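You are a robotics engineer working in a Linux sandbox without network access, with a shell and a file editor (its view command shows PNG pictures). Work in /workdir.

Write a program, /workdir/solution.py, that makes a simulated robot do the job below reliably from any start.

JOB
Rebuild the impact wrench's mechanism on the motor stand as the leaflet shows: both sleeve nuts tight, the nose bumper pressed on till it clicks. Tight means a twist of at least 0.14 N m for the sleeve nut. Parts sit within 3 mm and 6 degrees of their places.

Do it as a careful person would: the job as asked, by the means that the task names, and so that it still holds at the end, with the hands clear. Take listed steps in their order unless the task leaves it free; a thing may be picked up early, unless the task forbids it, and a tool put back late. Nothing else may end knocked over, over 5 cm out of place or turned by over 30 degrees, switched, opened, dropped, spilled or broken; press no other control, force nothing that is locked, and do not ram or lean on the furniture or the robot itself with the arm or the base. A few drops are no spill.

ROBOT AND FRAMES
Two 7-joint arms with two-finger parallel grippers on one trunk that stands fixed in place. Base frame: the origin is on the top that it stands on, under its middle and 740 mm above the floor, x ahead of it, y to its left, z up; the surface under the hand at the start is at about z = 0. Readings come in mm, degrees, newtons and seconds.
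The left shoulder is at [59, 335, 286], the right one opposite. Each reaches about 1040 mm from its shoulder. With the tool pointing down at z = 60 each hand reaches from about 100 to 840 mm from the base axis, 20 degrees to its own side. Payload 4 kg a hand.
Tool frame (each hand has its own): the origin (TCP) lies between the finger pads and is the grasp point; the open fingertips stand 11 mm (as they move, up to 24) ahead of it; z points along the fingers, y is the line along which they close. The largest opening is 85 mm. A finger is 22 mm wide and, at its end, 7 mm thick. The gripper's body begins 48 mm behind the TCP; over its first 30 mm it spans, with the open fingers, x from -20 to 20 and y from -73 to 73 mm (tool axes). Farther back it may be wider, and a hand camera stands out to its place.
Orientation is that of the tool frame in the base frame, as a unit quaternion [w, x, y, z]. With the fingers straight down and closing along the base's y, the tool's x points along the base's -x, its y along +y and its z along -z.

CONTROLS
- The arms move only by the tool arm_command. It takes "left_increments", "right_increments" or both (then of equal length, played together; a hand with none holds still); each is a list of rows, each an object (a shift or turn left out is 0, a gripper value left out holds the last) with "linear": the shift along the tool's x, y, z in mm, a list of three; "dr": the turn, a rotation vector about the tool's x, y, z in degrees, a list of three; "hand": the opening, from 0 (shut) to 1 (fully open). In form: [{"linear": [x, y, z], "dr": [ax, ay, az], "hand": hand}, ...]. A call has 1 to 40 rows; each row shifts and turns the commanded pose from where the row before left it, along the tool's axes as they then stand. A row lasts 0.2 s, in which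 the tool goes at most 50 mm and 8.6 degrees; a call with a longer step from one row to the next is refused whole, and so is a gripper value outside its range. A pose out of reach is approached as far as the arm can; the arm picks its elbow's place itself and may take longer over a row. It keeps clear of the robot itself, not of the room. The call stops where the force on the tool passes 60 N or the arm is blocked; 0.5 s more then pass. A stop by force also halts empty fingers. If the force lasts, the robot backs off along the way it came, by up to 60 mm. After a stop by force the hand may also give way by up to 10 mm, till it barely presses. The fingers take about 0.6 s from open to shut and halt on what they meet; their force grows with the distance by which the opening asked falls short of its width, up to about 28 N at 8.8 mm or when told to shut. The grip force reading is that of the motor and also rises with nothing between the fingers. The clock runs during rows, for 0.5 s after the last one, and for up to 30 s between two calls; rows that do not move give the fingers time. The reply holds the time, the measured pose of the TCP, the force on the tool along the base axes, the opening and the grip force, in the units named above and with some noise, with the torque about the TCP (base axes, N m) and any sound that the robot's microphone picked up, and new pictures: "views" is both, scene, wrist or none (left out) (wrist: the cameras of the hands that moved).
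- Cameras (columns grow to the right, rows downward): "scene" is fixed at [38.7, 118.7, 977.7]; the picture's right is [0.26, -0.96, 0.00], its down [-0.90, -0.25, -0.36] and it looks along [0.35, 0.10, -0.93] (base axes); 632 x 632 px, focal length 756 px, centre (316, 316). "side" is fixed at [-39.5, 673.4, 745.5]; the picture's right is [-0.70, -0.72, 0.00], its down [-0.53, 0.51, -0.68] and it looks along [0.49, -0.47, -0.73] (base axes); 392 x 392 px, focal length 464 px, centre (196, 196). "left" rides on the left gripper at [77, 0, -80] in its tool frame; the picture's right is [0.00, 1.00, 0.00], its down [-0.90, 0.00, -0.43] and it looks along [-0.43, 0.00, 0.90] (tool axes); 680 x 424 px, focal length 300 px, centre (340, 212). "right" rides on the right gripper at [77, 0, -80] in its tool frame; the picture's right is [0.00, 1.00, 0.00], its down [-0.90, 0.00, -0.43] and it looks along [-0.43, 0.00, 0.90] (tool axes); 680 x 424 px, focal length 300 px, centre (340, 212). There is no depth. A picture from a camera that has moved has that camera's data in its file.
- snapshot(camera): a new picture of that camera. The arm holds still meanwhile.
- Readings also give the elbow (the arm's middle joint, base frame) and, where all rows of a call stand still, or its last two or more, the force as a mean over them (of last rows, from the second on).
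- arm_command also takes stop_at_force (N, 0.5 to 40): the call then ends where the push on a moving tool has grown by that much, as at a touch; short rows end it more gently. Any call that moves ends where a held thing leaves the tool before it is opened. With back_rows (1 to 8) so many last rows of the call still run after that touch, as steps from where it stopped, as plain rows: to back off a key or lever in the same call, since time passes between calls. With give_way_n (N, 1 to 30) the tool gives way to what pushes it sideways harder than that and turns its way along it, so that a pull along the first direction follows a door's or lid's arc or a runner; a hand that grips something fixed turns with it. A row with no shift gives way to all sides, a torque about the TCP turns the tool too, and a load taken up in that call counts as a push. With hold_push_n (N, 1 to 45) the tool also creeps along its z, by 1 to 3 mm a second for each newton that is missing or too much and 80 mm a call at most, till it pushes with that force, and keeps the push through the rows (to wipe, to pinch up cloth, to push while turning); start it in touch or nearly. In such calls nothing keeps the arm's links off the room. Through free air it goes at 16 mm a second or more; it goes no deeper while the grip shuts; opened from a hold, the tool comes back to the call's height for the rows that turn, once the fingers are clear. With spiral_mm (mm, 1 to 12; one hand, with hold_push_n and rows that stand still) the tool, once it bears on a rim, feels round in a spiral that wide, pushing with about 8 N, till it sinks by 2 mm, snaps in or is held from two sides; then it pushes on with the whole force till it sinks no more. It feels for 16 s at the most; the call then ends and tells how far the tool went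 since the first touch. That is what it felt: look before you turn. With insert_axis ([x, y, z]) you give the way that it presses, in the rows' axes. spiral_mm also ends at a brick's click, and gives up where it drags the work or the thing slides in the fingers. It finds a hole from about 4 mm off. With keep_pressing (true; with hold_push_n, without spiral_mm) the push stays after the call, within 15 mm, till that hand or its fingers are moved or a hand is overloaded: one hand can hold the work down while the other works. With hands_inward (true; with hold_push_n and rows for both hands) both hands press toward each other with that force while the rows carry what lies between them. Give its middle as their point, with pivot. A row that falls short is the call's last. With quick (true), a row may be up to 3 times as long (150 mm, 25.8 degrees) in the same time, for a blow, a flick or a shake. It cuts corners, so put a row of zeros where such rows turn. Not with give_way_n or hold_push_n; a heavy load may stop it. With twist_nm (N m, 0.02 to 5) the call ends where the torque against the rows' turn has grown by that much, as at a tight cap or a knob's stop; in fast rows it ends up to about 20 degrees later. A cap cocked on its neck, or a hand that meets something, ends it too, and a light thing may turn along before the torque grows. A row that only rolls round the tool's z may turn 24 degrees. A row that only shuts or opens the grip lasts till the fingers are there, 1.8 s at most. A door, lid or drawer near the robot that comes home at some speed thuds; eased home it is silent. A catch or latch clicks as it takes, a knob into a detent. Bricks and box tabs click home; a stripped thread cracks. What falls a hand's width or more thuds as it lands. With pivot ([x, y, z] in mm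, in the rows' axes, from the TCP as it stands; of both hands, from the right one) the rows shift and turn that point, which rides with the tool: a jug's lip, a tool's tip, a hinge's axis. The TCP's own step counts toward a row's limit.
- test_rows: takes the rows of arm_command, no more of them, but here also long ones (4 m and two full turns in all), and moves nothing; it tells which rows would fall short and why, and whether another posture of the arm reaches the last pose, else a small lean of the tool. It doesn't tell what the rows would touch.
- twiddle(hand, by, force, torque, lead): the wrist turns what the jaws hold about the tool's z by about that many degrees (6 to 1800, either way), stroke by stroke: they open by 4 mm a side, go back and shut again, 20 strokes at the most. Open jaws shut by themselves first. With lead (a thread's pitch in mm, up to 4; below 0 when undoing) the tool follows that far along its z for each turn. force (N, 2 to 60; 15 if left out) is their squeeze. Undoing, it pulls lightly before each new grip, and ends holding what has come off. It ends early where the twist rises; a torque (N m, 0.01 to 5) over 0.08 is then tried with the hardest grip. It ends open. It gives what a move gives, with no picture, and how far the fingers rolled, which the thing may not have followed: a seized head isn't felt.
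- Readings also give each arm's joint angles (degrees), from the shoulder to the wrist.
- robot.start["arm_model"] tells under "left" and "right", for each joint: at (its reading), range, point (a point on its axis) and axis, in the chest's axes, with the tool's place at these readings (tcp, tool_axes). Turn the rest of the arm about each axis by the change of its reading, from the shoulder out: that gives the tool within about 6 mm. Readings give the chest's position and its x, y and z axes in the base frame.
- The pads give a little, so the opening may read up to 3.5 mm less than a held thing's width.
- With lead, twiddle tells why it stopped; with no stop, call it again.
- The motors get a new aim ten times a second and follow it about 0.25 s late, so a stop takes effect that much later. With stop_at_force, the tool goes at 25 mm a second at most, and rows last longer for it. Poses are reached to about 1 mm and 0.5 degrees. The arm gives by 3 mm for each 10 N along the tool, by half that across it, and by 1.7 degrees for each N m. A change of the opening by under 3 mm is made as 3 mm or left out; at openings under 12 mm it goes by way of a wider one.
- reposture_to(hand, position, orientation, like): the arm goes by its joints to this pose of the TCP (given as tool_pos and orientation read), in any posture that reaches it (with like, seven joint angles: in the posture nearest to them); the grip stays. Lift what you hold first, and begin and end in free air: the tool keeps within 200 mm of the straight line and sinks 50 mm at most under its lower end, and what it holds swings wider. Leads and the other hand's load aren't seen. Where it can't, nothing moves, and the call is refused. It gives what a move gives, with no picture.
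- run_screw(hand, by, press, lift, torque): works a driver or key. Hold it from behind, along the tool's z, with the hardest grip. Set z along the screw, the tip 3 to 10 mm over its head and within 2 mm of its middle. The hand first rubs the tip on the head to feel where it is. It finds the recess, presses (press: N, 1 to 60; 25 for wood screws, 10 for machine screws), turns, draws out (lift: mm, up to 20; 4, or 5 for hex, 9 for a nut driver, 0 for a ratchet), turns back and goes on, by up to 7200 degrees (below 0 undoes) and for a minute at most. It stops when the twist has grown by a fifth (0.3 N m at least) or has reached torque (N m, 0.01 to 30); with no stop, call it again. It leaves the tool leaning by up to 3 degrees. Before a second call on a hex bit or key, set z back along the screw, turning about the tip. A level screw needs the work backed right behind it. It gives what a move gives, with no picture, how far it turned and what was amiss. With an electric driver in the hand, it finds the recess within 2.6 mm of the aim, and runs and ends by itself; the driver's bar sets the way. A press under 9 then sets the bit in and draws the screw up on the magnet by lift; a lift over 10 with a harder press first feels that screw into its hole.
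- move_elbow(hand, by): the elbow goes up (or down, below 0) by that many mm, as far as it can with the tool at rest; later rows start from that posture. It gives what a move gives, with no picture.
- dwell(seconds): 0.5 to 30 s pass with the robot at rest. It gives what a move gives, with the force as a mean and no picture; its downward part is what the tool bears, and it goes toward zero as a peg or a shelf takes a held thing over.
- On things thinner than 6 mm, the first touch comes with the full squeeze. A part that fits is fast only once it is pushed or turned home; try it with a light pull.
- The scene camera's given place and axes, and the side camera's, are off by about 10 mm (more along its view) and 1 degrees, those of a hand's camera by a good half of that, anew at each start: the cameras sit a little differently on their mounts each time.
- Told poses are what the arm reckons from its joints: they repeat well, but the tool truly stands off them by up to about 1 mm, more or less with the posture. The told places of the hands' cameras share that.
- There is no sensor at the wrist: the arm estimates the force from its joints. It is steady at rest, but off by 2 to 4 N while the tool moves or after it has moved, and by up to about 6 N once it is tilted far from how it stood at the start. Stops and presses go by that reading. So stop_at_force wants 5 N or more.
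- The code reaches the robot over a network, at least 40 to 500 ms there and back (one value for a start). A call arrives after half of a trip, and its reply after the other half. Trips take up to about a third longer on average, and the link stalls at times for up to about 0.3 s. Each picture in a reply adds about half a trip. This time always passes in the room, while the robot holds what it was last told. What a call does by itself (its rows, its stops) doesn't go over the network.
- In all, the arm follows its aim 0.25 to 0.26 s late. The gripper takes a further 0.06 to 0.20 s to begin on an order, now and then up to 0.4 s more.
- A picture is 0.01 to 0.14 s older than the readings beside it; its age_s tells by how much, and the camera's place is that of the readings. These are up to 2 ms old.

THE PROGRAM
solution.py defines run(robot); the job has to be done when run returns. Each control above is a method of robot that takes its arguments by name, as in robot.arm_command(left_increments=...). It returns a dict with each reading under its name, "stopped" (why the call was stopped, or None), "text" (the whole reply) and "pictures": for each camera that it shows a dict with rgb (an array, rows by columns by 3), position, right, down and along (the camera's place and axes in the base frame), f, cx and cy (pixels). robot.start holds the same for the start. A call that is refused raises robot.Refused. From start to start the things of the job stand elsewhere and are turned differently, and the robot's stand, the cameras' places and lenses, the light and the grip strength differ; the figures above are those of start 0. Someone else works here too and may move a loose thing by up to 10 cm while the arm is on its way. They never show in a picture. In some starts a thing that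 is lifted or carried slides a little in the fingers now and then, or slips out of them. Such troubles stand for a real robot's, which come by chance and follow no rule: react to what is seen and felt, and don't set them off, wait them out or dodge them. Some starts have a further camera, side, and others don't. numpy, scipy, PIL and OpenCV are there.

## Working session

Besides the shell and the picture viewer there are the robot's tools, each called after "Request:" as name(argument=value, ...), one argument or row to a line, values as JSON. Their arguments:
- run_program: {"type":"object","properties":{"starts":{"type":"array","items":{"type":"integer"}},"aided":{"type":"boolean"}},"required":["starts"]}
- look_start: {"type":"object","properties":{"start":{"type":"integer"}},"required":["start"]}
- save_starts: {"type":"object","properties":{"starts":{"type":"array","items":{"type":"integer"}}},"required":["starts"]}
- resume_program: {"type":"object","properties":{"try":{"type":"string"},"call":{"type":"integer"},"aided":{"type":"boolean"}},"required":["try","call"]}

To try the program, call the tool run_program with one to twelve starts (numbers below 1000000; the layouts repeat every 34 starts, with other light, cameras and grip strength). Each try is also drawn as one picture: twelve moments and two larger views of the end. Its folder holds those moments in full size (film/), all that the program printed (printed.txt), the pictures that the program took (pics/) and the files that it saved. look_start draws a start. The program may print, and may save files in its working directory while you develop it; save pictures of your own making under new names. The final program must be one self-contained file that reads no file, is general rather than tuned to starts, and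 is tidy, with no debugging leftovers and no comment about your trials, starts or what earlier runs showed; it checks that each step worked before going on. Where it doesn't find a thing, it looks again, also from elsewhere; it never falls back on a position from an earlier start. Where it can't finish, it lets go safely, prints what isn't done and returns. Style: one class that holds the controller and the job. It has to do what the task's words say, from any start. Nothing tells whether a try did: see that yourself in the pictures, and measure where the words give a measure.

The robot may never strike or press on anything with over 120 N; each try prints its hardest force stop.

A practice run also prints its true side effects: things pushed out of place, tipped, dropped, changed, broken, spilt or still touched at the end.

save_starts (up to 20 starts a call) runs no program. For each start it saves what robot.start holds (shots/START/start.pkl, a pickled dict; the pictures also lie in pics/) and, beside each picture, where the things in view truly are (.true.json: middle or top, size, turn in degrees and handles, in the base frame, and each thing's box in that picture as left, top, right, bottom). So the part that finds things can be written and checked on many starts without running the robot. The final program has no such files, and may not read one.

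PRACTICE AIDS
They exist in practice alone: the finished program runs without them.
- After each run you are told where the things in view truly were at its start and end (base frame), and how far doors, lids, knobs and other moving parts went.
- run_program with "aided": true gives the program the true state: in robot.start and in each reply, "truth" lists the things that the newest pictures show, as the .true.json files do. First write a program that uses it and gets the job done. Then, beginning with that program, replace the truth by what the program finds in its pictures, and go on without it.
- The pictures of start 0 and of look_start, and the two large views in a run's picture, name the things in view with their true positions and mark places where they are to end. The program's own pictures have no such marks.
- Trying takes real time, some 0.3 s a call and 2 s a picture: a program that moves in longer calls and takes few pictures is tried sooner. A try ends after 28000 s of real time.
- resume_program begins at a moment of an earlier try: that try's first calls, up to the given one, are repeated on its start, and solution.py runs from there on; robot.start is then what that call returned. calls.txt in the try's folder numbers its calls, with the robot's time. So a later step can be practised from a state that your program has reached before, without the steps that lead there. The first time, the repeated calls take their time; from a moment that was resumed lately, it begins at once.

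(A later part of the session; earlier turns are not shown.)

Request:
run_program(
  starts=[5,6,8,12],
)

```text
start 5: the program ran to its end; ended at 1166 s after 504 calls; force stops 0; side effects: none; picture: runs/022_start5/film.png
truly, at the start (base frame, mm): motor stand middle [420.0, 47.0, 57.0], turned 28.0 degrees; sun gear middle [151.0, 312.0, 6.0], turned -111.0 degrees; planet gear middle [190.0, 249.0, 6.0], turned -97.0 degrees; planet gear middle [231.0, 236.0, 18.0], turned -4.0 degrees; planet gear middle [314.0, 236.0, 18.0], turned -171.0 degrees; ring gear middle [375.0, 228.0, 18.0], turned 60.0 degrees; cam shaft middle [358.0, 299.0, 43.0], turned -90.0 degrees; spring seat middle [346.0, 369.0, 19.0], turned 28.0 degrees; hammer spring middle [477.0, 204.0, 23.0], turned -63.0 degrees; impact hammer middle [493.0, 302.0, 26.0], turned 86.0 degrees; square drive anvil middle [310.0, -135.0, 37.0], turned -128.0 degrees; bronze bushing middle [325.0, -303.0, 13.0], turned -180.0 degrees; hammer case middle [446.0, -126.0, 60.0], turned -90.0 degrees; sleeve nut middle [358.0, -76.0, 55.0], turned -90.0 degrees; sleeve nut middle [358.0, -146.0, 55.0], turned -90.0 degrees; nose bumper middle [148.0, 12.0, 7.0], turned 87.0 degrees
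truly, at the end (base frame, mm): motor stand middle [420.0, 47.0, 57.0], turned 28.0 degrees; planet gear middle [434.0, 47.0, 88.0], turned 135.0 degrees; planet gear middle [413.0, 35.0, 88.0], turned -176.0 degrees; planet gear middle [414.0, 60.0, 88.0], turned 138.0 degrees; ring gear middle [421.0, 48.0, 88.0], turned 102.0 degrees; cam shaft middle [420.0, 48.0, 125.0], turned -92.0 degrees; spring seat middle [421.0, 48.0, 106.0], turned -3.0 degrees; hammer spring middle [421.0, 48.0, 115.0], turned 136.0 degrees; impact hammer middle [420.0, 48.0, 140.0], turned -149.0 degrees; square drive anvil middle [421.0, 47.0, 172.0], turned -151.0 degrees; bronze bushing middle [421.0, 47.0, 161.0], turned -69.0 degrees; hammer case middle [420.0, 47.0, 130.0], turned 29.0 degrees; sleeve nut middle [380.0, 25.0, 131.0], turned 92.0 degrees; sleeve nut middle [461.0, 69.0, 131.0], turned -57.0 degrees; nose bumper middle [420.0, 47.0, 173.0], turned 26.0 degrees; teal t-shirt middle [314.0, -452.0, 44.0], its own corners (two of the hem, then the upper outer ends) [[322.0, -546.0, 3.0], [295.0, -441.0, 2.0], [442.0, -533.0, 12.0], [254.0, -521.0, 1.0]], the middle of its top edge [345.0, -342.0, 4.0], 12% lying open
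planet gear: it slipped out of the fingers
cam shaft: it slipped out of the fingers
Done.

start 6: the program ran to its end; ended at 1612 s after 647 calls; force stops 0; side effects: none; picture: runs/022_start6/film.png
truly, at the start (base frame, mm): motor stand middle [366.0, -33.0, 57.0], turned -177.0 degrees; sun gear middle [310.0, 249.0, 18.0], turned -147.0 degrees; planet gear middle [191.0, 159.0, 6.0], turned 113.0 degrees; planet gear middle [229.0, 169.0, 18.0], turned 45.0 degrees; planet gear middle [214.0, 258.0, 6.0], turned -83.0 degrees; ring gear middle [358.0, 109.0, 18.0], turned -90.0 degrees; cam shaft middle [398.0, 193.0, 43.0], turned -48.0 degrees; spring seat middle [347.0, 295.0, 19.0], turned -169.0 degrees; hammer spring middle [425.0, 110.0, 23.0], turned 130.0 degrees; impact hammer middle [465.0, 173.0, 26.0], turned -95.0 degrees; square drive anvil middle [355.0, -429.0, 11.0], turned 37.0 degrees; bronze bushing middle [191.0, -69.0, 6.0], turned -84.0 degrees; hammer case middle [467.0, -202.0, 60.0], turned -101.0 degrees; sleeve nut middle [358.0, -176.0, 55.0], turned -90.0 degrees; sleeve nut middle [358.0, -246.0, 55.0], turned -90.0 degrees; nose bumper middle [123.0, -166.0, 7.0], turned 132.0 degrees
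truly, at the end (base frame, mm): motor stand middle [366.0, -33.0, 57.0], turned -177.0 degrees; sun gear middle [366.0, -33.0, 88.0], turned -104.0 degrees; planet gear middle [378.0, -25.0, 88.0], turned 86.0 degrees; planet gear middle [367.0, -48.0, 88.0], turned 72.0 degrees; planet gear middle [353.0, -27.0, 88.0], turned 154.0 degrees; ring gear middle [366.0, -34.0, 88.0], turned 163.0 degrees; cam shaft middle [366.0, -33.0, 125.0], turned 63.0 degrees; spring seat middle [365.0, -33.0, 106.0], turned -176.0 degrees; hammer spring middle [365.0, -33.0, 115.0], turned 102.0 degrees; impact hammer middle [366.0, -33.0, 140.0], turned -174.0 degrees; square drive anvil middle [366.0, -33.0, 172.0], turned -177.0 degrees; bronze bushing middle [366.0, -33.0, 161.0], turned 9.0 degrees; hammer case middle [366.0, -33.0, 130.0], turned 3.0 degrees; sleeve nut middle [412.0, -30.0, 131.0], turned -155.0 degrees; sleeve nut middle [320.0, -36.0, 131.0], turned -53.0 degrees; nose bumper middle [366.0, -33.0, 173.0], turned 3.0 degrees
anvil: it slipped out of the fingers
sleeve nut: it slipped out of the fingers
sleeve nut: it slipped out of the fingers
Done.

start 8: the program ran to its end; ended at 1086 s after 447 calls; force stops 0; side effects: none; picture: runs/022_start8/film.png
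truly, at the start (base frame, mm): motor stand middle [406.0, 43.0, 57.0], turned -71.0 degrees; sun gear middle [303.0, 397.0, 18.0], turned -149.0 degrees; planet gear middle [117.0, 247.0, 6.0], turned -59.0 degrees; planet gear middle [267.0, 137.0, 18.0], turned -153.0 degrees; planet gear middle [199.0, 247.0, 6.0], turned -74.0 degrees; ring gear middle [335.0, 182.0, 18.0], turned 140.0 degrees; cam shaft middle [358.0, 299.0, 43.0], turned -90.0 degrees; spring seat middle [268.0, 338.0, 19.0], turned 161.0 degrees; hammer spring middle [452.0, 186.0, 23.0], turned -143.0 degrees; impact hammer middle [451.0, 299.0, 26.0], turned -90.0 degrees; square drive anvil middle [195.0, -75.0, 25.0], turned 32.0 degrees; bronze bushing middle [234.0, -139.0, 18.0], turned 140.0 degrees; hammer case middle [443.0, -100.0, 60.0], turned -2.0 degrees; sleeve nut middle [358.0, -76.0, 55.0], turned -90.0 degrees; sleeve nut middle [358.0, -146.0, 55.0], turned -90.0 degrees; nose bumper middle [122.0, -194.0, 7.0], turned 149.0 degrees
truly, at the end (base frame, mm): motor stand middle [406.0, 43.0, 57.0], turned -71.0 degrees; planet gear middle [403.0, 29.0, 88.0], turned -100.0 degrees; ring gear middle [406.0, 43.0, 88.0], turned 134.0 degrees; cam shaft middle [406.0, 44.0, 125.0], turned 169.0 degrees; spring seat middle [406.0, 44.0, 106.0], turned -5.0 degrees; hammer spring middle [407.0, 44.0, 115.0], turned -35.0 degrees; impact hammer middle [407.0, 44.0, 140.0], turned -69.0 degrees; square drive anvil middle [407.0, 44.0, 172.0], turned 111.0 degrees; bronze bushing middle [407.0, 44.0, 161.0], turned -121.0 degrees; hammer case middle [407.0, 44.0, 130.0], turned 109.0 degrees; sleeve nut middle [391.0, 87.0, 131.0], turned -23.0 degrees; sleeve nut middle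 [421.0, 0.0, 131.0], turned 31.0 degrees; nose bumper middle [407.0, 44.0, 173.0], turned 38.0 degrees; teal t-shirt middle [314.0, -452.0, 44.0], its own corners (two of the hem, then the upper outer ends) [[322.0, -546.0, 3.0], [295.0, -441.0, 2.0], [442.0, -533.0, 12.0], [254.0, -521.0, 1.0]], the middle of its top edge [345.0, -342.0, 4.0], 12% lying open
Done.

start 12: the program ran to its end; ended at 1240 s after 459 calls; force stops 0; side effects: none; picture: runs/022_start12/film.png
truly, at the start (base frame, mm): motor stand middle [334.0, 149.0, 57.0], turned 97.0 degrees; sun gear middle [264.0, 340.0, 18.0], turned -177.0 degrees; planet gear middle [336.0, 545.0, 6.0], turned -13.0 degrees; planet gear middle [314.0, 393.0, 18.0], turned -36.0 degrees; planet gear middle [217.0, 359.0, 8.0], turned 107.0 degrees; ring gear middle [489.0, 197.0, 18.0], turned -4.0 degrees; cam shaft middle [359.0, 312.0, 43.0], turned -64.0 degrees; spring seat middle [383.0, 475.0, 19.0], turned 8.0 degrees; hammer spring middle [457.0, 269.0, 23.0], turned -119.0 degrees; impact hammer middle [375.0, 388.0, 26.0], turned 149.0 degrees; square drive anvil middle [199.0, 44.0, 25.0], turned -14.0 degrees; bronze bushing middle [233.0, -119.0, 18.0], turned 170.0 degrees; hammer case middle [475.0, -23.0, 60.0], turned 79.0 degrees; sleeve nut middle [358.0, 24.0, 55.0], turned -90.0 degrees; sleeve nut middle [358.0, -46.0, 55.0], turned -90.0 degrees; nose bumper middle [262.0, 20.0, 19.0], turned -93.0 degrees
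truly, at the end (base frame, mm): motor stand middle [334.0, 149.0, 57.0], turned 97.0 degrees; planet gear middle [343.0, 137.0, 88.0], turned -144.0 degrees; planet gear middle [320.0, 147.0, 88.0], turned -123.0 degrees; planet gear middle [340.0, 162.0, 88.0], turned -3.0 degrees; ring gear middle [334.0, 148.0, 88.0], turned 4.0 degrees; cam shaft middle [334.0, 149.0, 125.0], turned 97.0 degrees; spring seat middle [335.0, 149.0, 106.0], turned 3.0 degrees; hammer spring middle [335.0, 148.0, 115.0], turned -128.0 degrees; impact hammer middle [334.0, 149.0, 140.0], turned -82.0 degrees; square drive anvil middle [334.0, 149.0, 172.0], turned -83.0 degrees; bronze bushing middle [334.0, 149.0, 161.0], turned -73.0 degrees; hammer case middle [334.0, 149.0, 130.0], turned 96.0 degrees; sleeve nut middle [339.0, 103.0, 131.0], turned -15.0 degrees; sleeve nut middle [328.0, 194.0, 131.0], turned 104.0 degrees; nose bumper middle [334.0, 149.0, 173.0], turned -165.0 degrees; teal t-shirt middle [313.0, -352.0, 44.0], its own corners (two of the hem, then the upper outer ends) [[321.0, -446.0, 3.0], [294.0, -342.0, 2.0], [442.0, -433.0, 12.0], [254.0, -421.0, 1.0]], the middle of its top edge [345.0, -242.0, 4.0], 12% lying open
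planet gear: it is no longer where it was
Done.
```

```bash
cd /workdir && for r in 5 6 8 12; do echo == $r; grep -E "^twiddle|^pressed|^touch|!!!|^elbow|^spiral" runs/022_start$r/log.txt | cut -c1-220; done
```

```text
== 5
spiral 0.3 stopped in row 3 (left hand): it sank and bears again, or is held from two sides; the commanded pose is now the measured one
!!! it slipped out of the fingers 
!!! it slipped out of the fingers 
twiddle 4.4 
twiddle 1.8 
twiddle 0.4 the twist at the wrist rose to the torque asked for
twiddle 4.0 
twiddle 1.5 
twiddle 1.6 the twist at the wrist rose to the torque asked for
touch 0.8
pressed -0.7 snap
== 6
!!! it slipped out of the fingers 
elbow 97.23323564902478 250.30535989507393
!!! it slipped out of the fingers 
!!! it slipped out of the fingers 
elbow 123.23323564902478 271.77388826547076
twiddle 4.9 
twiddle 0.4 
twiddle -0.9 the twist at the wrist rose to the torque asked for
twiddle 3.9 
twiddle 2.3 
twiddle 0.2 the twist at the wrist rose to the torque asked for
touch 1.0
pressed -1.1 snap
== 8
twiddle 3.3 
twiddle 1.0 
twiddle 0.2 the twist at the wrist rose to the torque asked for
twiddle 3.8 
twiddle -0.0 
twiddle -0.4 the twist at the wrist rose to the torque asked for
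spiral -5.6 stopped in row 3 (right hand): it sank and bears again, or is held from two sides; the commanded pose is now the measured one
touch 1.0
pressed -0.5 snap
== 12
spiral -2.5 stopped in row 3 (left hand): it sank and bears again, or is held from two sides; the commanded pose is now the measured one
!!! it is no longer where it was 
spiral -0.4 stopped in row 3 (left hand): it sank and bears again, or is held from two sides; the commanded pose is now the measured one
twiddle 4.6 
twiddle 0.1 
twiddle -0.4 the twist at the wrist rose to the torque asked for
twiddle 5.3 
twiddle 1.3 
twiddle 0.4 the twist at the wrist rose to the torque asked for
touch 0.6
pressed -0.2 snap
```

View /workdir/runs/022_start6/film.png

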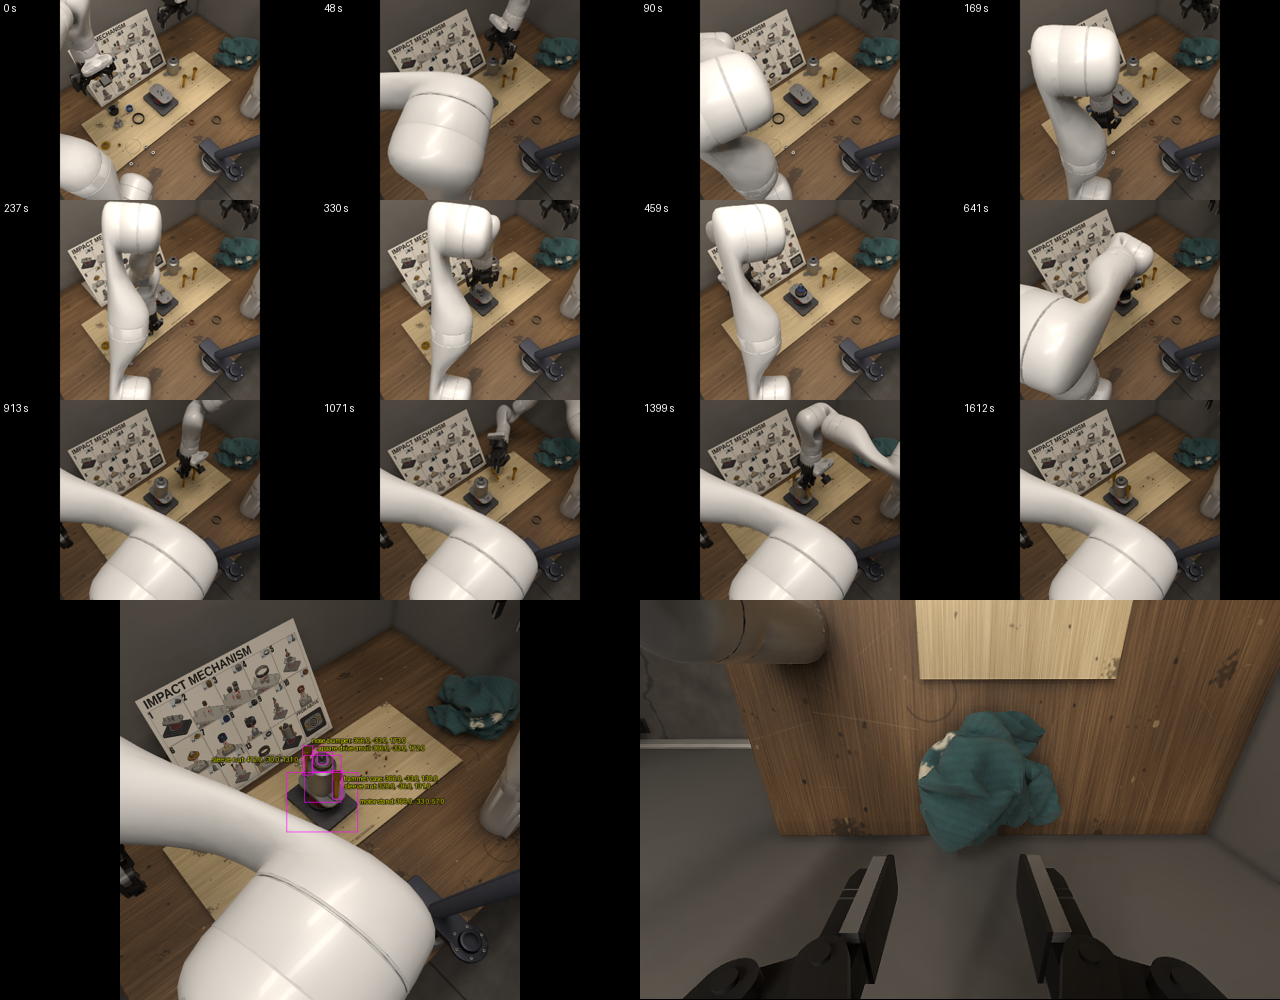

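Request:
run_program(
  starts=[16,18,19,20],
)

```text
start 16: the program ran to its end; ended at 429 s after 185 calls; force stops 0; side effects: none; picture: runs/023_start16/film.png
truly, at the start (base frame, mm): motor stand middle [310.0, 138.0, 57.0], turned 103.0 degrees; sun gear middle [241.0, 323.0, 18.0], turned -89.0 degrees; planet gear middle [215.0, 171.0, 18.0], turned 40.0 degrees; planet gear middle [262.0, 356.0, 18.0], turned -116.0 degrees; planet gear middle [162.0, 352.0, 6.0], turned 156.0 degrees; ring gear middle [308.0, 259.0, 18.0], turned -90.0 degrees; cam shaft middle [308.0, 349.0, 43.0], turned -90.0 degrees; spring seat middle [276.0, 464.0, 19.0], turned 80.0 degrees; hammer spring middle [423.0, 295.0, 23.0], turned -81.0 degrees; impact hammer middle [401.0, 349.0, 26.0], turned -90.0 degrees; square drive anvil middle [202.0, -86.0, 37.0], turned -118.0 degrees; bronze bushing middle [167.0, 70.0, 12.0], turned -108.0 degrees; hammer case middle [396.0, -76.0, 60.0], turned -90.0 degrees; sleeve nut middle [308.0, -26.0, 55.0], turned -90.0 degrees; sleeve nut middle [308.0, -96.0, 55.0], turned -90.0 degrees; nose bumper middle [160.0, -146.0, 13.0], turned -69.0 degrees
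truly, at the end (base frame, mm): motor stand middle [310.0, 138.0, 57.0], turned 103.0 degrees; sun gear middle [310.0, 138.0, 88.0], turned -39.0 degrees; planet gear middle [296.0, 135.0, 88.0], turned -37.0 degrees; planet gear middle [357.0, 433.0, 18.0], turned -96.0 degrees; planet gear middle [162.0, 352.0, 6.0], turned 156.0 degrees; ring gear middle [308.0, 259.0, 18.0], turned -90.0 degrees; cam shaft middle [308.0, 349.0, 43.0], turned -90.0 degrees; spring seat middle [276.0, 464.0, 19.0], turned 80.0 degrees; hammer spring middle [423.0, 295.0, 23.0], turned -81.0 degrees; impact hammer middle [401.0, 349.0, 26.0], turned -90.0 degrees; square drive anvil middle [202.0, -86.0, 37.0], turned -118.0 degrees; bronze bushing middle [167.0, 69.0, 12.0], turned -108.0 degrees; hammer case middle [396.0, -76.0, 60.0], turned -90.0 degrees; sleeve nut middle [308.0, -26.0, 55.0], turned -90.0 degrees; sleeve nut middle [308.0, -96.0, 55.0], turned -90.0 degrees; nose bumper middle [160.0, -146.0, 13.0], turned -69.0 degrees
planet gear: the fingers met something on their way down
planet gear: it found no way there; nothing moved
planet gear: it found no way there; nothing moved
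planet gear: it found no way there; nothing moved
planet gear: it found no way there; nothing moved
planet gear: it found no way there; nothing moved
planet gear: it found no way there; nothing moved
planet gear: it found no way there; nothing moved
planet gear: it found no way there; nothing moved
planet gear: it found no way there; nothing moved
planet gear: it found no way there; nothing moved
planet gear: it found no way there; nothing moved
Not put on: planet gear, planet gear, ring gear, cam shaft, spring seat, hammer spring, impact hammer, anvil, bronze bushing, hammer case, sleeve nut, sleeve nut, nose bumper

start 18: the program ran to its end; ended at 1275 s after 494 calls; force stops 0; side effects: none; picture: runs/023_start18/film.png
truly, at the start (base frame, mm): motor stand middle [381.0, 114.0, 57.0], turned -90.0 degrees; sun gear middle [278.0, 393.0, 18.0], turned -155.0 degrees; planet gear middle [275.0, 240.0, 18.0], turned -28.0 degrees; planet gear middle [169.0, 359.0, 6.0], turned -129.0 degrees; planet gear middle [295.0, 187.0, 18.0], turned -142.0 degrees; ring gear middle [479.0, 54.0, 18.0], turned -97.0 degrees; cam shaft middle [435.0, 366.0, 43.0], turned 132.0 degrees; spring seat middle [306.0, 484.0, 14.0], turned 144.0 degrees; hammer spring middle [487.0, 281.0, 23.0], turned -55.0 degrees; impact hammer middle [411.0, 284.0, 26.0], turned -122.0 degrees; square drive anvil middle [227.0, -16.0, 37.0], turned -14.0 degrees; bronze bushing middle [309.0, -79.0, 18.0], turned -118.0 degrees; hammer case middle [446.0, -76.0, 60.0], turned -90.0 degrees; sleeve nut middle [358.0, -26.0, 55.0], turned -90.0 degrees; sleeve nut middle [358.0, -96.0, 55.0], turned -90.0 degrees; nose bumper middle [161.0, 57.0, 7.0], turned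 44.0 degrees
truly, at the end (base frame, mm): motor stand middle [381.0, 114.0, 57.0], turned -90.0 degrees; planet gear middle [374.0, 127.0, 88.0], turned -97.0 degrees; planet gear middle [374.0, 101.0, 88.0], turned -177.0 degrees; planet gear middle [396.0, 114.0, 88.0], turned 41.0 degrees; ring gear middle [381.0, 114.0, 88.0], turned -126.0 degrees; cam shaft middle [381.0, 113.0, 125.0], turned 150.0 degrees; spring seat middle [381.0, 113.0, 106.0], turned -134.0 degrees; hammer spring middle [381.0, 113.0, 115.0], turned 95.0 degrees; impact hammer middle [381.0, 113.0, 140.0], turned -93.0 degrees; square drive anvil middle [381.0, 114.0, 172.0], turned -91.0 degrees; bronze bushing middle [381.0, 114.0, 161.0], turned -109.0 degrees; hammer case middle [381.0, 113.0, 130.0], turned -90.0 degrees; sleeve nut middle [381.0, 160.0, 131.0], turned -47.0 degrees; sleeve nut middle [381.0, 68.0, 131.0], turned -172.0 degrees; nose bumper middle [381.0, 113.0, 173.0], turned 32.0 degrees; teal t-shirt middle [313.0, -402.0, 44.0], its own corners (two of the hem, then the upper outer ends) [[321.0, -496.0, 3.0], [294.0, -392.0, 2.0], [442.0, -483.0, 12.0], [254.0, -471.0, 1.0]], the middle of its top edge [345.0, -292.0, 4.0], 12% lying open
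cam shaft: it is no longer where it was
Done.

start 19: the program ran to its end; ended at 598 s after 313 calls; force stops 5, the hardest at 272 N; side effects: pressed on the robot itself with the arm or base; picture: runs/023_start19/film.png
truly, at the start (base frame, mm): motor stand middle [359.0, 54.0, 57.0], turned -63.0 degrees; sun gear middle [285.0, 281.0, 18.0], turned -63.0 degrees; planet gear middle [375.0, 373.0, 18.0], turned -129.0 degrees; planet gear middle [211.0, 314.0, 6.0], turned 128.0 degrees; planet gear middle [245.0, 355.0, 18.0], turned -150.0 degrees; ring gear middle [374.0, 201.0, 18.0], turned 171.0 degrees; cam shaft middle [358.0, 299.0, 43.0], turned -90.0 degrees; spring seat middle [307.0, 382.0, 19.0], turned -25.0 degrees; hammer spring middle [489.0, 127.0, 23.0], turned -49.0 degrees; impact hammer middle [478.0, 280.0, 26.0], turned -179.0 degrees; square drive anvil middle [259.0, -340.0, 10.0], turned 59.0 degrees; bronze bushing middle [279.0, -103.0, 18.0], turned 157.0 degrees; hammer case middle [446.0, -126.0, 60.0], turned -90.0 degrees; sleeve nut middle [358.0, -76.0, 55.0], turned -90.0 degrees; sleeve nut middle [358.0, -146.0, 55.0], turned -90.0 degrees; nose bumper middle [181.0, -64.0, 7.0], turned 143.0 degrees
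truly, at the end (base frame, mm): motor stand middle [359.0, 54.0, 57.0], turned -63.0 degrees; planet gear middle [358.0, 39.0, 88.0], turned 127.0 degrees; planet gear middle [372.0, 60.0, 88.0], turned -57.0 degrees; planet gear middle [347.0, 62.0, 88.0], turned 127.0 degrees; ring gear middle [360.0, 54.0, 88.0], turned -173.0 degrees; cam shaft middle [360.0, 54.0, 125.0], turned -63.0 degrees; spring seat middle [360.0, 54.0, 106.0], turned -88.0 degrees; hammer spring middle [361.0, 54.0, 115.0], turned 171.0 degrees; impact hammer middle [360.0, 54.0, 140.0], turned 119.0 degrees; square drive anvil middle [259.0, -340.0, 10.0], turned 59.0 degrees; bronze bushing middle [279.0, -103.0, 18.0], turned 157.0 degrees; hammer case middle [446.0, -126.0, 60.0], turned -90.0 degrees; sleeve nut middle [358.0, -76.0, 55.0], turned -90.0 degrees; sleeve nut middle [358.0, -146.0, 55.0], turned -90.0 degrees; nose bumper middle [181.0, -64.0, 7.0], turned 143.0 degrees; teal t-shirt middle [314.0, -452.0, 44.0], its own corners (two of the hem, then the upper outer ends) [[322.0, -546.0, 3.0], [295.0, -441.0, 2.0], [442.0, -533.0, 12.0], [254.0, -521.0, 1.0]], the middle of its top edge [345.0, -342.0, 4.0], 12% lying open
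anvil: stopped in row 6 (left hand): the force on the tool passed its limit at 65 N (the readings are from after the stop) (hand on the other arm); the commanded pose is now the measured one
anvil: stopped (left hand): the force on the tool passed its limit at 65 N (the readings are from after the stop) (hand on the other arm); the commanded pose is now the measured one
anvil: it found no way there; nothing moved
anvil: stopped (right hand): the force on the tool passed its limit at 68 N (the readings are from after the stop) (hand on the other arm); the commanded pose is now the measured one
anvil: stopped (right hand): the force on the tool passed its limit at 272 N (the readings are from after the stop) (hand on the other arm); the commanded pose is now the measured one
anvil: stopped (right hand): the arm was blocked (hand on the other arm); the commanded pose is now the measured one
anvil: stopped (right hand): the arm was blocked (hand on the other arm); the commanded pose is now the measured one
anvil: stopped (right hand): the arm was blocked; the commanded pose is now the measured one
anvil: stopped (left hand): the arm was blocked (arm near the other arm); the commanded pose is now the measured one
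anvil: stopped (left hand): the arm was blocked (arm near the other arm); the commanded pose is now the measured one
anvil: stopped (left hand): the arm was blocked (arm near the other arm); the commanded pose is now the measured one
anvil: stopped in row 6 (right hand): the force on the tool passed its limit at 69 N (the readings are from after the stop) (hand on the other arm); the commanded pose is now the measured one
while taking the hand away: it found no way there; nothing moved
Not put on: anvil, bronze bushing, hammer case, sleeve nut, sleeve nut, nose bumper

start 20: the program ran to its end; ended at 1410 s after 531 calls; force stops 0; side effects: none; picture: runs/023_start20/film.png
truly, at the start (base frame, mm): motor stand middle [381.0, 164.0, 57.0], turned -90.0 degrees; sun gear middle [341.0, 519.0, 18.0], turned 67.0 degrees; planet gear middle [162.0, 383.0, 6.0], turned 79.0 degrees; planet gear middle [375.0, 539.0, 6.0], turned 34.0 degrees; planet gear middle [319.0, 467.0, 18.0], turned -15.0 degrees; ring gear middle [358.0, 309.0, 18.0], turned -90.0 degrees; cam shaft middle [443.0, 328.0, 43.0], turned -163.0 degrees; spring seat middle [219.0, 418.0, 16.0], turned 117.0 degrees; hammer spring middle [545.0, 407.0, 11.0], turned -18.0 degrees; impact hammer middle [465.0, 414.0, 26.0], turned -66.0 degrees; square drive anvil middle [248.0, 93.0, 37.0], turned -81.0 degrees; bronze bushing middle [150.0, 102.0, 6.0], turned 72.0 degrees; hammer case middle [446.0, -26.0, 60.0], turned -90.0 degrees; sleeve nut middle [358.0, 24.0, 55.0], turned -90.0 degrees; sleeve nut middle [358.0, -46.0, 55.0], turned -90.0 degrees; nose bumper middle [241.0, -43.0, 19.0], turned 92.0 degrees
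truly, at the end (base frame, mm): motor stand middle [381.0, 164.0, 57.0], turned -90.0 degrees; planet gear middle [374.0, 176.0, 88.0], turned 100.0 degrees; planet gear middle [395.0, 164.0, 88.0], turned 65.0 degrees; ring gear middle [380.0, 163.0, 88.0], turned -70.0 degrees; cam shaft middle [380.0, 164.0, 125.0], turned 150.0 degrees; spring seat middle [380.0, 164.0, 106.0], turned -84.0 degrees; hammer spring middle [380.0, 165.0, 115.0], turned 31.0 degrees; impact hammer middle [380.0, 164.0, 140.0], turned -86.0 degrees; square drive anvil middle [381.0, 164.0, 172.0], turned -93.0 degrees; bronze bushing middle [381.0, 164.0, 161.0], turned -108.0 degrees; hammer case middle [381.0, 164.0, 130.0], turned -91.0 degrees; sleeve nut middle [381.0, 210.0, 131.0], turned 152.0 degrees; sleeve nut middle [381.0, 118.0, 131.0], turned 140.0 degrees; nose bumper middle [381.0, 164.0, 173.0], turned 161.0 degrees; teal t-shirt middle [314.0, -352.0, 44.0], its own corners (two of the hem, then the upper outer ends) [[322.0, -446.0, 3.0], [294.0, -341.0, 2.0], [442.0, -433.0, 12.0], [254.0, -421.0, 1.0]], the middle of its top edge [345.0, -242.0, 4.0], 12% lying open
anvil: it slipped out of the fingers
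Done.
```

```bash
cd /workdir && cat dev/ctx.sh; dev/ctx.sh 022_start6 "^elbow" 6 5
```

```text
#!/bin/bash
# ctx.sh RUN PATTERN BEFORE AFTER
grep -v "  pic \|^  not\|^found.* 1\.[0-9]*$" /workdir/runs/$1/log.txt | grep -m${5:-1} -B$3 -A$4 "$2" | sed -e 's/ \[[-0-9. ]*\] F/ F/' -e 's/; the commanded.*//' -e 's/  */ /g' -e 's/arm_com/c/' -e "s/{'stop_at_force': 7}/feel/" -e 's/ j \[[-0-9, ]*\]//' | cut -c1-190
plan anvil right True pitch 0 pick 0 w 18 30 merit 19.9
 > 777.1 r c 3 [ 491. -440.7 64.1] F [-1.0, 2.6, -0.5] Tz -0.07 w 30.3 0.2 
travel [ 485.78 -496.23 101.63] 102 True
 > 778.4 r c 2 [ 490.9 -441.2 101.5] F [-1.8, 0.2, -2.1] Tz 0.18 w 30.3 0.0 
 > 783.1 r c 20 [ 488.5 -473.6 102.1] F [0.8, 1.8, -0.3] Tz -0.03 w 30.3 0.0 
 > 786.3 r c 12 [ 486. -493.5 101.8] F [1.4, 1.4, -2.4] Tz 0.0 w 30.3 0.1 
elbow 97.23323564902478 250.30535989507393
 > 788.5 r move_el 0 {'by': 100} [ 486. -493.1 101.6] F [1.3, 1.1, -2.6] Tz -0.07 w 30.3 0.1 
 > 789.6 r c 2 [ 485.5 -497. 101.9] F [1.5, 1.8, -1.9] Tz -0.01 w 30.3 0.1 
sight anvil [-0.2 0.61 -0. -0. -0. -0.67] 0.59 0.59
 > 791.5 r c 3 [ 485.5 -495.7 63.3] F [0.8, 1.0, -1.1] Tz 0.03 w 30.3 0.0 
 > 793.8 r c 8 feel [ 485.3 -495.7 41.6] F [1.0, 1.0, -1.1] Tz 0.08 w 30.3 0.1 
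```

```bash
cd /workdir && grep -n "===== anvil" runs/023_start19/log.txt; awk '/===== anvil/{f=1} f' runs/023_start19/log.txt | grep -v "  pic \|^  not" | sed -e 's/; the commanded.*//' -e 's/  */ /g' | cut -c1-230 | head -60
```

```text
478:===== anvil
===== anvil
 > 528.7 l arm_com 4 [359.9 52.5 300.2] [ 0.2 0.2 0.2 -0. 0. 0. ] F [2.2, 0.9, 0.1] Tz -0.28 w 53.2 0.1 j [43, 14, 1, 91, 0, 74, 21] 
 > 534.8 l repostu 0 [279.7 473.6 379.9] [-0.3 0.3 -0.1 -0.2 -0.1 -0.2] F [1.0, -0.1, 0.8] Tz -0.2 w 53.2 0.1 j [-30, -7, 4, 100, 0, 87, 123] 
 > 537.1 r repostu 0 [ 280.1 -367.6 380.1] [ 0.1 -0.9 0.1 0.2 0. -0. ] F [1.0, 1.6, -1.7] Tz 0.07 w 85.1 0.1 j [-8, -13, 2, 104, 0, 89, 100] 
plan anvil left False pitch 120 pick 26 w 18 25 merit -18.4
 > 539.7 l arm_com 3 [280. 473.5 379.9] [0. 0. 0. 0. 0. 0.] F [1.1, -0.1, 0.8] Tz -0.2 w 25.2 0.1 j [-30, -7, 4, 100, 0, 87, 123] 
travel [ 275.27 -312.23 83.26] 380 False
 > 544.6 l arm_com 20 [ 278. -210.1 376. ] [ 2.1 -0.4 -3.9 0.5 0.5 0.1] F [-0.3, -0.2, -1.3] Tz 0.01 w 25.2 0.0 j [37, 36, -44, 57, 7, 80, 44] 
 > 546.0 l arm_com 3 [ 281.9 -303.4 385.9] [ 6.6 8.8 6. -2.2 -1.1 0.3] F [0.2, 31.7, 2.2] Tz 0.38 w 25.2 0.1 j [47, 45, -43, 39, 11, 82, 46] 
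 > 547.9 l move_el 0 {'by': 100} [ 283.8 -304. 386.3] [ 1.9 -0.6 0.4 -0.6 -0.4 0.3] F [2.6, 28.7, 1.5] Tz 0.32 w 25.2 0.0 j [54, 41, -18, 41, -8, 81, 54] 
 > 549.8 l arm_com 16 [ 278.9 -308.1 358.2] [ 3.6 4.1 274.9 -7.5 -0.9 1.2] F [-2.6, 2.3, 0.2] Tz 0.38 w 25.2 0.0 j [51, 37, -19, 55, -12, 68, 59] stopped in row 6 (left hand): the force on the tool passed its limit at 65 N (the re
!!! stopped in row 6 (left hand): the force on the tool passed its limit at 65 N (the readings are from after the stop) (hand on the other arm)
 > 551.6 l arm_com 3 [ 279.1 -308.2 357.9] [ 0.2 -0.1 -0.3 0.3 -0.1 0. ] F [-2.0, 0.7, -0.4] Tz 0.42 w 53.2 0.0 j [51, 38, -19, 54, -12, 68, 58] 
 > 553.6 l repostu 0 [ 311.1 -252.4 356.2] [ 31.1 -725.7 -23.8 -21.1 -0.6 -34.8] F [-0.3, 0.1, 0.1] Tz 0.04 w 53.2 0.0 j [52, 36, -15, 52, -5, 77, 62] stopped (left hand): the force on the tool passed its limit at 65 N (the readin
!!! stopped (left hand): the force on the tool passed its limit at 65 N (the readings are from after the stop) (hand on the other arm)
!!! it found no way there; nothing moved 
 > 555.7 l repostu 0 [ 336.7 -202.1 359.4] [ 56.7 -675.4 -20.6 -12. -2. -34.4] F [-1.1, -3.4, -1.3] Tz -0.15 w 53.2 0.0 j [53, 35, -12, 51, 0, 85, 62] stopped (right hand): the force on the tool passed its limit at 68 N (the readi
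!!! stopped (right hand): the force on the tool passed its limit at 68 N (the readings are from after the stop) (hand on the other arm)
 > 558.1 l repostu 0 [ 372.9 -146.3 336.5] [ 92.9 -619.6 -43.5 11.1 4.4 -32.7] F [83.0, -46.1, -35.4] Tz 11.24 w 53.2 0.4 j [59, 50, -1, 24, 6, 116, 66] stopped (right hand): the force on the tool passed its limit at 272 N (the re
!!! stopped (right hand): the force on the tool passed its limit at 272 N (the readings are from after the stop) (hand on the other arm)
 > 559.4 l repostu 0 [ 395.8 -169. 329.5] [ 115.8 -642.3 -50.5 13.9 -1.6 -29.9] F [1.3, 0.9, -0.2] Tz -0.18 w 53.2 0.1 j [61, 57, -2, 12, 14, 120, 64] stopped (right hand): the arm was blocked (hand on the other arm) 
!!! stopped (right hand): the arm was blocked (hand on the other arm)
 > 561.9 l repostu 0 [ 416.7 -199.7 253.7] [ 136.7 -673. -126.3 20.5 -7. -29.4] F [31.6, -85.2, -74.3] Tz 5.56 w 53.2 0.0 j [65, 69, 17, 2, 4, 119, 64] stopped (right hand): the arm was blocked (hand on the other arm) 
!!! stopped (right hand): the arm was blocked (hand on the other arm)
 > 563.9 l arm_com 2 [ 413. -215.1 229.8] [ -3.7 -15.4 -70.2 -0.2 -3.7 3.4] F [-0.1, 0.0, -1.6] Tz -0.54 w 53.2 0.1 j [67, 71, 31, 1, -7, 118, 59] 
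 > 565.5 l repostu 0 [ 419.7 -198.6 236.8] [ 139.7 -671.9 -143.2 23. -8.6 -25.4] F [0.6, 0.6, 1.0] Tz -0.35 w 53.2 0.0 j [66, 70, 31, 3, -6, 118, 61] stopped (right hand): the arm was blocked 
!!! stopped (right hand): the arm was blocked
 > 566.5 l arm_com 3 [ 417.5 -199.6 236.6] [ -2.2 -1. -63.4 -0.2 0. -0. ] F [-0.1, -0.9, 0.2] Tz -0.29 w 53.2 0.0 j [66, 70, 31, 3, -6, 118, 60] 
 > 567.4 l repostu 0 [ 417.6 -199.6 236.5] [ 137.6 -672.9 -143.5 22.8 -8.6 -25.5] F [-0.1, -0.9, 0.2] Tz -0.3 w 53.2 0.0 j [66, 70, 31, 3, -6, 118, 60] stopped (left hand): the arm was blocked (arm near the other arm) 
!!! stopped (left hand): the arm was blocked (arm near the other arm)
 > 568.4 l arm_com 3 [ 417.6 -199.6 236.5] [ 0. 0. -63.5 0. -0. 0. ] F [-0.1, -0.9, 0.2] Tz -0.3 w 53.2 0.1 j [66, 70, 31, 3, -6, 118, 60] 
 > 569.4 l repostu 0 [ 417.6 -199.6 236.5] [ 137.6 -672.9 -143.5 22.8 -8.6 -25.5] F [0.0, -1.0, 0.2] Tz -0.3 w 53.2 0.0 j [66, 70, 31, 3, -6, 118, 60] stopped (left hand): the arm was blocked (arm near the other arm) 
!!! stopped (left hand): the arm was blocked (arm near the other arm)
 > 570.4 l arm_com 3 [ 417.6 -199.6 236.5] [ 0. 0. -63.5 0. -0. 0. ] F [-0.1, -0.9, 0.2] Tz -0.29 w 53.2 0.2 j [66, 70, 31, 3, -6, 118, 60] 
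 > 571.4 l repostu 0 [ 417.6 -199.6 236.5] [ 137.6 -672.9 -143.5 22.8 -8.6 -25.5] F [0.0, -0.9, 0.2] Tz -0.29 w 53.2 0.2 j [66, 70, 31, 3, -6, 118, 60] stopped (left hand): the arm was blocked (arm near the other arm) 
!!! stopped (left hand): the arm was blocked (arm near the other arm)
 > 572.4 l arm_com 3 [ 417.6 -199.6 236.5] [ 0. 0. -63.5 0. -0. 0. ] F [-0.1, -0.9, 0.3] Tz -0.3 w 53.2 0.0 j [66, 70, 31, 3, -6, 118, 60] 
 > 577.8 l repostu 0 [279.8 473.4 380.5] [-0.2 0.1 0.5 -0. -0.2 0.2] F [1.2, -2.7, 0.1] Tz -0.03 w 53.2 0.0 j [-29, -7, 4, 100, 0, 87, 123] 
 > 580.2 r arm_com 5 [ 332.8 -376.5 300.3] [-0.1 0.5 0.3 -0.1 -0.2 0. ] F [1.1, -0.8, -0.2] Tz -0.05 w 85.1 0.1 j [-30, 4, -20, 105, 1, 79, 67] 
 > 582.9 r repostu 0 [ 279.8 -366.7 379.9] [-0.2 -0. -0.1 0. 0. -0. ] F [2.3, -0.4, -1.1] Tz 0.0 w 85.1 0.0 j [-9, -13, 1, 104, 0, 89, 100] 
plan anvil left False pitch 120 pick 26 w 18 25 merit -18.4
 > 585.5 l arm_com 3 [280.1 473.3 380.2] [0. 0. 0. 0. 0. 0.] F [1.1, -2.8, 0.1] Tz -0.04 w 25.2 0.1 j [-29, -7, 4, 100, 0, 87, 123] 
travel [ 275.27 -312.23 83.26] 380 False
 > 590.5 l arm_com 20 [ 273.4 -210.1 380. ] [-2.5 -0.3 -0.2 0.2 0.1 -0.2] F [1.1, 0.6, -1.8] Tz 0.0 w 25.2 0.2 j [37, 35, -45, 58, 8, 80, 44] 
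 > 591.9 l arm_com 3 [ 281.3 -304.9 385.5] [ 6. 7.3 5.3 -2.5 -1.4 0.6] F [3.1, 30.1, 5.1] Tz 0.41 w 25.2 0.2 j [47, 45, -43, 40, 11, 82, 46] 
 > 593.9 l move_el 0 {'by': 100} [ 281.4 -304.6 385.3] [ 0.1 0.3 -0.2 -0.1 -0.1 0. ] F [2.2, 29.5, 4.3] Tz 0.4 w 25.2 0.1 j [54, 41, -19, 41, -8, 81, 54] 
 > 595.7 l arm_com 16 [ 276.6 -310.3 357. ] [ 1.3 1.9 273.7 -8.6 -1.4 0.9] F [-0.2, 0.0, -2.6] Tz -0.05 w 25.2 0.1 j [51, 37, -20, 57, -12, 65, 59] stopped in row 6 (right hand): the force on the tool passed its limit at 69 N (the
!!! stopped in row 6 (right hand): the force on the tool passed its limit at 69 N (the readings are from after the stop) (hand on the other arm)
 > 597.6 l arm_com 3 [ 277.5 -309.3 356.7] [ 0.9 1. -0.3 1. -0.1 0.2] F [1.1, -1.0, -0.3] Tz 0.12 w 53.2 0.0 j [51, 37, -20, 55, -12, 67, 59] 
```

```bash
cd /workdir && grep -v "  pic \|^  not" runs/023_start16/log.txt | grep -m1 -B14 -A60 "fingers met" | sed -e 's/; the commanded.*//' -e 's/  */ /g' | cut -c1-200
```

```text
 slid? [-1.27 0.05 -0.42 0. -4.39 0.07] 0.37 False
 > 287.5 l arm_com 1 [362.7 435.2 54.3] [ 0.2 -0.1 -0.4 0. -0.1 0. ] F [-0.1, 0.1, 0.1] Tz -0.03 w 16.1 35.5 j [-2, 35, 23, 119, -18, 40, 23] 
 > 290.4 l arm_com 12 {'stop_at_force': 7} [362.8 435.1 42.3] [ 0.3 -0.2 5.6 0. -0.1 0. ] F [-0.8, -0.5, 0.7] Tz 0.1 w 16.1 35.6 j [-3, 36, 22, 120, -19, 38, 23] stopped in row 11 (left hand): touch 
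 > 291.9 l arm_com 3 [362.9 435.1 42.3] [0.1 0. 0. 0. 0. 0. ] F [-0.7, -0.4, 0.2] Tz 0.1 w 21.6 0.2 j [-3, 36, 22, 120, -19, 38, 23] 
 > 293.9 l arm_com 6 [371. 437.2 86.6] [ 0.1 -0. 0.1 0. 0. -0. ] F [0.0, -0.3, -1.7] Tz -0.24 w 21.6 0.0 j [-1, 31, 25, 117, -15, 46, 20] 
plan planet gear left False pitch 30 pick 30 w 14.9 21.9 merit 5.9
 > 296.0 l arm_com 3 [371. 437.1 86.3] [ 0.1 -0.1 -0.2 -0. 0. -0. ] F [-0.1, -0.4, -1.6] Tz -0.25 w 21.6 0.0 j [-1, 31, 25, 116, -15, 46, 20] 
travel [194.86 364.01 80.15] 145 False
 > 297.2 l arm_com 2 [371.7 437.3 145.6] [ 0.8 0.1 0.6 -0.1 -0.3 -0. ] F [-1.0, 0.2, -2.2] Tz -0.32 w 21.6 0.0 j [1, 24, 27, 113, -11, 56, 16] 
 > 299.1 l arm_com 6 [194.6 364.6 145.5] [-0.2 0.6 0.5 -0.2 0.1 0.1] F [1.7, 0.1, -2.6] Tz -0.22 w 21.6 0.1 j [3, 20, 27, 132, -8, 61, 10] 
 > 300.6 l arm_com 4 [194.4 364. 79.9] [-0.4 -0. -0.3 -0.3 0.2 0.1] F [-0.8, -0.3, -2.6] Tz -0.06 w 21.6 0.1 j [1, 32, 25, 135, -15, 48, 17] 
sight planet gear [ 1.72 0.85 -0.01 0. -0. 0.08] 0.55 0.52
 > 302.4 l arm_com 3 [178.4 358.7 47.2] [-0.4 0.7 -0.1 -0.3 0.3 0.1] F [2.1, 0.3, -2.6] Tz -0.2 w 21.6 0.0 j [-2, 37, 22, 139, -20, 39, 21] 
 > 304.3 l arm_com 8 {'stop_at_force': 7} [174.1 356.7 38.9] [ 5.5 2.7 10.7 -0.3 0.1 0. ] F [-0.1, 0.5, -0.5] Tz -0.07 w 21.6 0.0 j [-3, 39, 20, 140, -21, 36, 22] stopped in row 6 (left hand): touch 
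!!! the fingers met something on their way down 
 > 306.2 l arm_com 6 [195. 365.4 78. ] [-0.2 0.3 0.2 -0. -0. 0. ] F [0.3, 0.3, -3.6] Tz -0.35 w 21.6 0.0 j [0, 32, 25, 135, -15, 47, 17] 
travel [195.06 299.99 208.88] 209 False
 > 308.0 l arm_com 5 [195.3 364.5 209.2] [ 0.2 -0.6 0.3 0.1 -0.2 -0. ] F [-0.2, 0.0, -4.7] Tz -0.27 w 21.6 0.0 j [6, 10, 29, 126, -4, 75, 4] 
 > 311.5 l arm_com 14 [194.7 299. 208.5] [-0.3 -1. -0.4 0.5 -0.1 -0.1] F [0.6, 0.8, -0.2] Tz -0.15 w 21.6 0.1 j [26, -18, 9, 140, 4, 57, 40] 
travel [225.39 352.52 208.88] 209 False
 > 314.3 l arm_com 8 [225.3 351.7 208.9] [-0.1 -0.8 -0. 0.2 0.3 0.1] F [-0.7, -0.8, -0.5] Tz -0.16 w 21.6 0.0 j [7, -13, 11, 137, 3, 56, 2] 
travel [195.06 405.06 208.88] 209 False
 > 317.0 l arm_com 8 [195.1 404.4 208.8] [ 0.1 -0.7 -0.1 0.1 -0.1 0.4] F [0.6, -0.9, -1.2] Tz -0.14 w 21.6 0.1 j [-12, -16, 13, 139, 4, 56, -38] 
found planet gear [162.8 352. 5.9] 0 1.08
 > 324.0 l arm_com 4 [194.7 403.7 300.2] [-0.3 -1.3 0.2 0.3 -0.2 0.1] F [-0.5, -1.0, -3.6] Tz -0.1 w 21.6 0.1 j [-12, -22, 10, 124, 4, 77, -40] 
 > 333.5 l repostu 0 [279.6 520.1 379.9] [-0.4 0.1 -0.1 -0.1 -0.1 0.2] F [2.1, -0.8, -2.1] Tz -0.12 w 21.6 0.1 j [-37, -3, 4, 96, 0, 87, 131] 
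plan planet gear right False pitch 20 pick 20 w 14.9 21.9 merit 8.1
 > 338.1 r arm_com 3 [ 280.5 -320.3 380.4] [-0.1 0. -0.1 0. 0. 0. ] F [0.7, 0.0, -1.0] Tz -0.21 w 21.6 0.1 j [1, -13, -1, 104, 0, 89, 88] 
travel [183.89 344.79 84.78] None False
!!! it found no way there; nothing moved 
plan planet gear right False pitch 20 pick 20 w 14.9 21.9 merit 8.1
 > 347.1 r arm_com 3 [ 280.5 -320.3 380.4] [0. 0. 0. 0. 0. 0.] F [0.8, 0.1, -0.9] Tz -0.22 w 21.6 0.0 j [1, -13, -1, 104, 0, 89, 88] 
travel [183.89 344.79 84.78] None False
!!! it found no way there; nothing moved 
plan planet gear right False pitch 20 pick 20 w 14.9 21.9 merit 8.1
 > 355.8 r arm_com 3 [ 280.5 -320.3 380.4] [0. 0. 0. 0. 0. 0.] F [0.7, 0.1, -0.9] Tz -0.22 w 21.6 0.1 j [1, -13, -1, 104, 0, 89, 88] 
travel [183.89 344.79 84.78] None False
!!! it found no way there; nothing moved 
plan planet gear right False pitch 20 pick 20 w 14.9 21.9 merit 8.1
 > 364.8 r arm_com 3 [ 280.5 -320.3 380.4] [0. 0. 0. 0. 0. 0.] F [0.9, 0.1, -0.9] Tz -0.2 w 21.6 0.0 j [1, -13, -1, 104, 0, 89, 88] 
travel [183.89 344.79 84.78] None False
!!! it found no way there; nothing moved 
plan planet gear right False pitch 20 pick 20 w 14.9 21.9 merit 8.1
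 > 373.8 r arm_com 3 [ 280.5 -320.3 380.4] [0. 0. 0. 0. 0. 0.] F [0.8, 0.2, -0.8] Tz -0.2 w 21.6 0.0 j [1, -13, -1, 104, 0, 89, 88] 
travel [183.89 344.79 84.78] None False
!!! it found no way there; nothing moved 
plan planet gear right False pitch 20 pick 20 w 14.9 21.9 merit 8.1
 > 382.9 r arm_com 3 [ 280.5 -320.3 380.4] [0. 0. 0. 0. 0. 0.] F [0.7, 0.2, -1.1] Tz -0.19 w 21.6 0.2 j [1, -13, -1, 104, 0, 89, 88] 
travel [183.89 344.79 84.78] None False
!!! it found no way there; nothing moved 
plan planet gear right False pitch 20 pick 20 w 14.9 21.9 merit 8.1
 > 391.8 r arm_com 3 [ 280.5 -320.3 380.4] [0. 0. 0. 0. 0. 0.] F [0.8, 0.3, -1.0] Tz -0.2 w 21.6 0.0 j [1, -13, -1, 104, 0, 89, 88] 
travel [183.89 344.79 84.78] None False
!!! it found no way there; nothing moved 
plan planet gear right False pitch 20 pick 20 w 14.9 21.9 merit 8.1
 > 401.4 r arm_com 3 [ 280.5 -320.3 380.4] [0. 0. 0. 0. 0. 0.] F [0.9, 0.3, -0.9] Tz -0.2 w 21.6 0.0 j [1, -13, -1, 104, 0, 89, 88] 
travel [183.89 344.79 84.78] None False
!!! it found no way there; nothing moved 
plan planet gear right False pitch 20 pick 20 w 14.9 21.9 merit 8.1
 > 410.6 r arm_com 3 [ 280.5 -320.3 380.4] [0. 0. 0. 0. 0. 0.] F [0.8, 0.1, -1.1] Tz -0.19 w 21.6 0.1 j [1, -13, -1, 104, 0, 89, 88] 
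travel [183.89 344.79 84.78] None False
!!! it found no way there; nothing moved 
plan planet gear right False pitch 20 pick 20 w 14.9 21.9 merit 8.1
 > 419.5 r arm_com 3 [ 280.5 -320.3 380.4] [0. 0. 0. 0. 0. 0.] F [0.9, 0.2, -1.0] Tz -0.18 w 21.6 0.1 j [1, -13, -1, 104, 0, 89, 88] 
travel [183.89 344.79 84.78] None False
!!! it found no way there; nothing moved 
plan planet gear right False pitch 20 pick 20 w 14.9 21.9 merit 8.1
 > 428.6 r arm_com 3 [ 280.5 -320.3 380.4] [0. 0. 0. 0. 0. 0.] F [0.7, 0.3, -1.2] Tz -0.19 w 21.6 0.0 j [1, -13, -1, 104, 0, 89, 88] 
travel [183.89 344.79 84.78] None False
!!! it found no way there; nothing moved 
```

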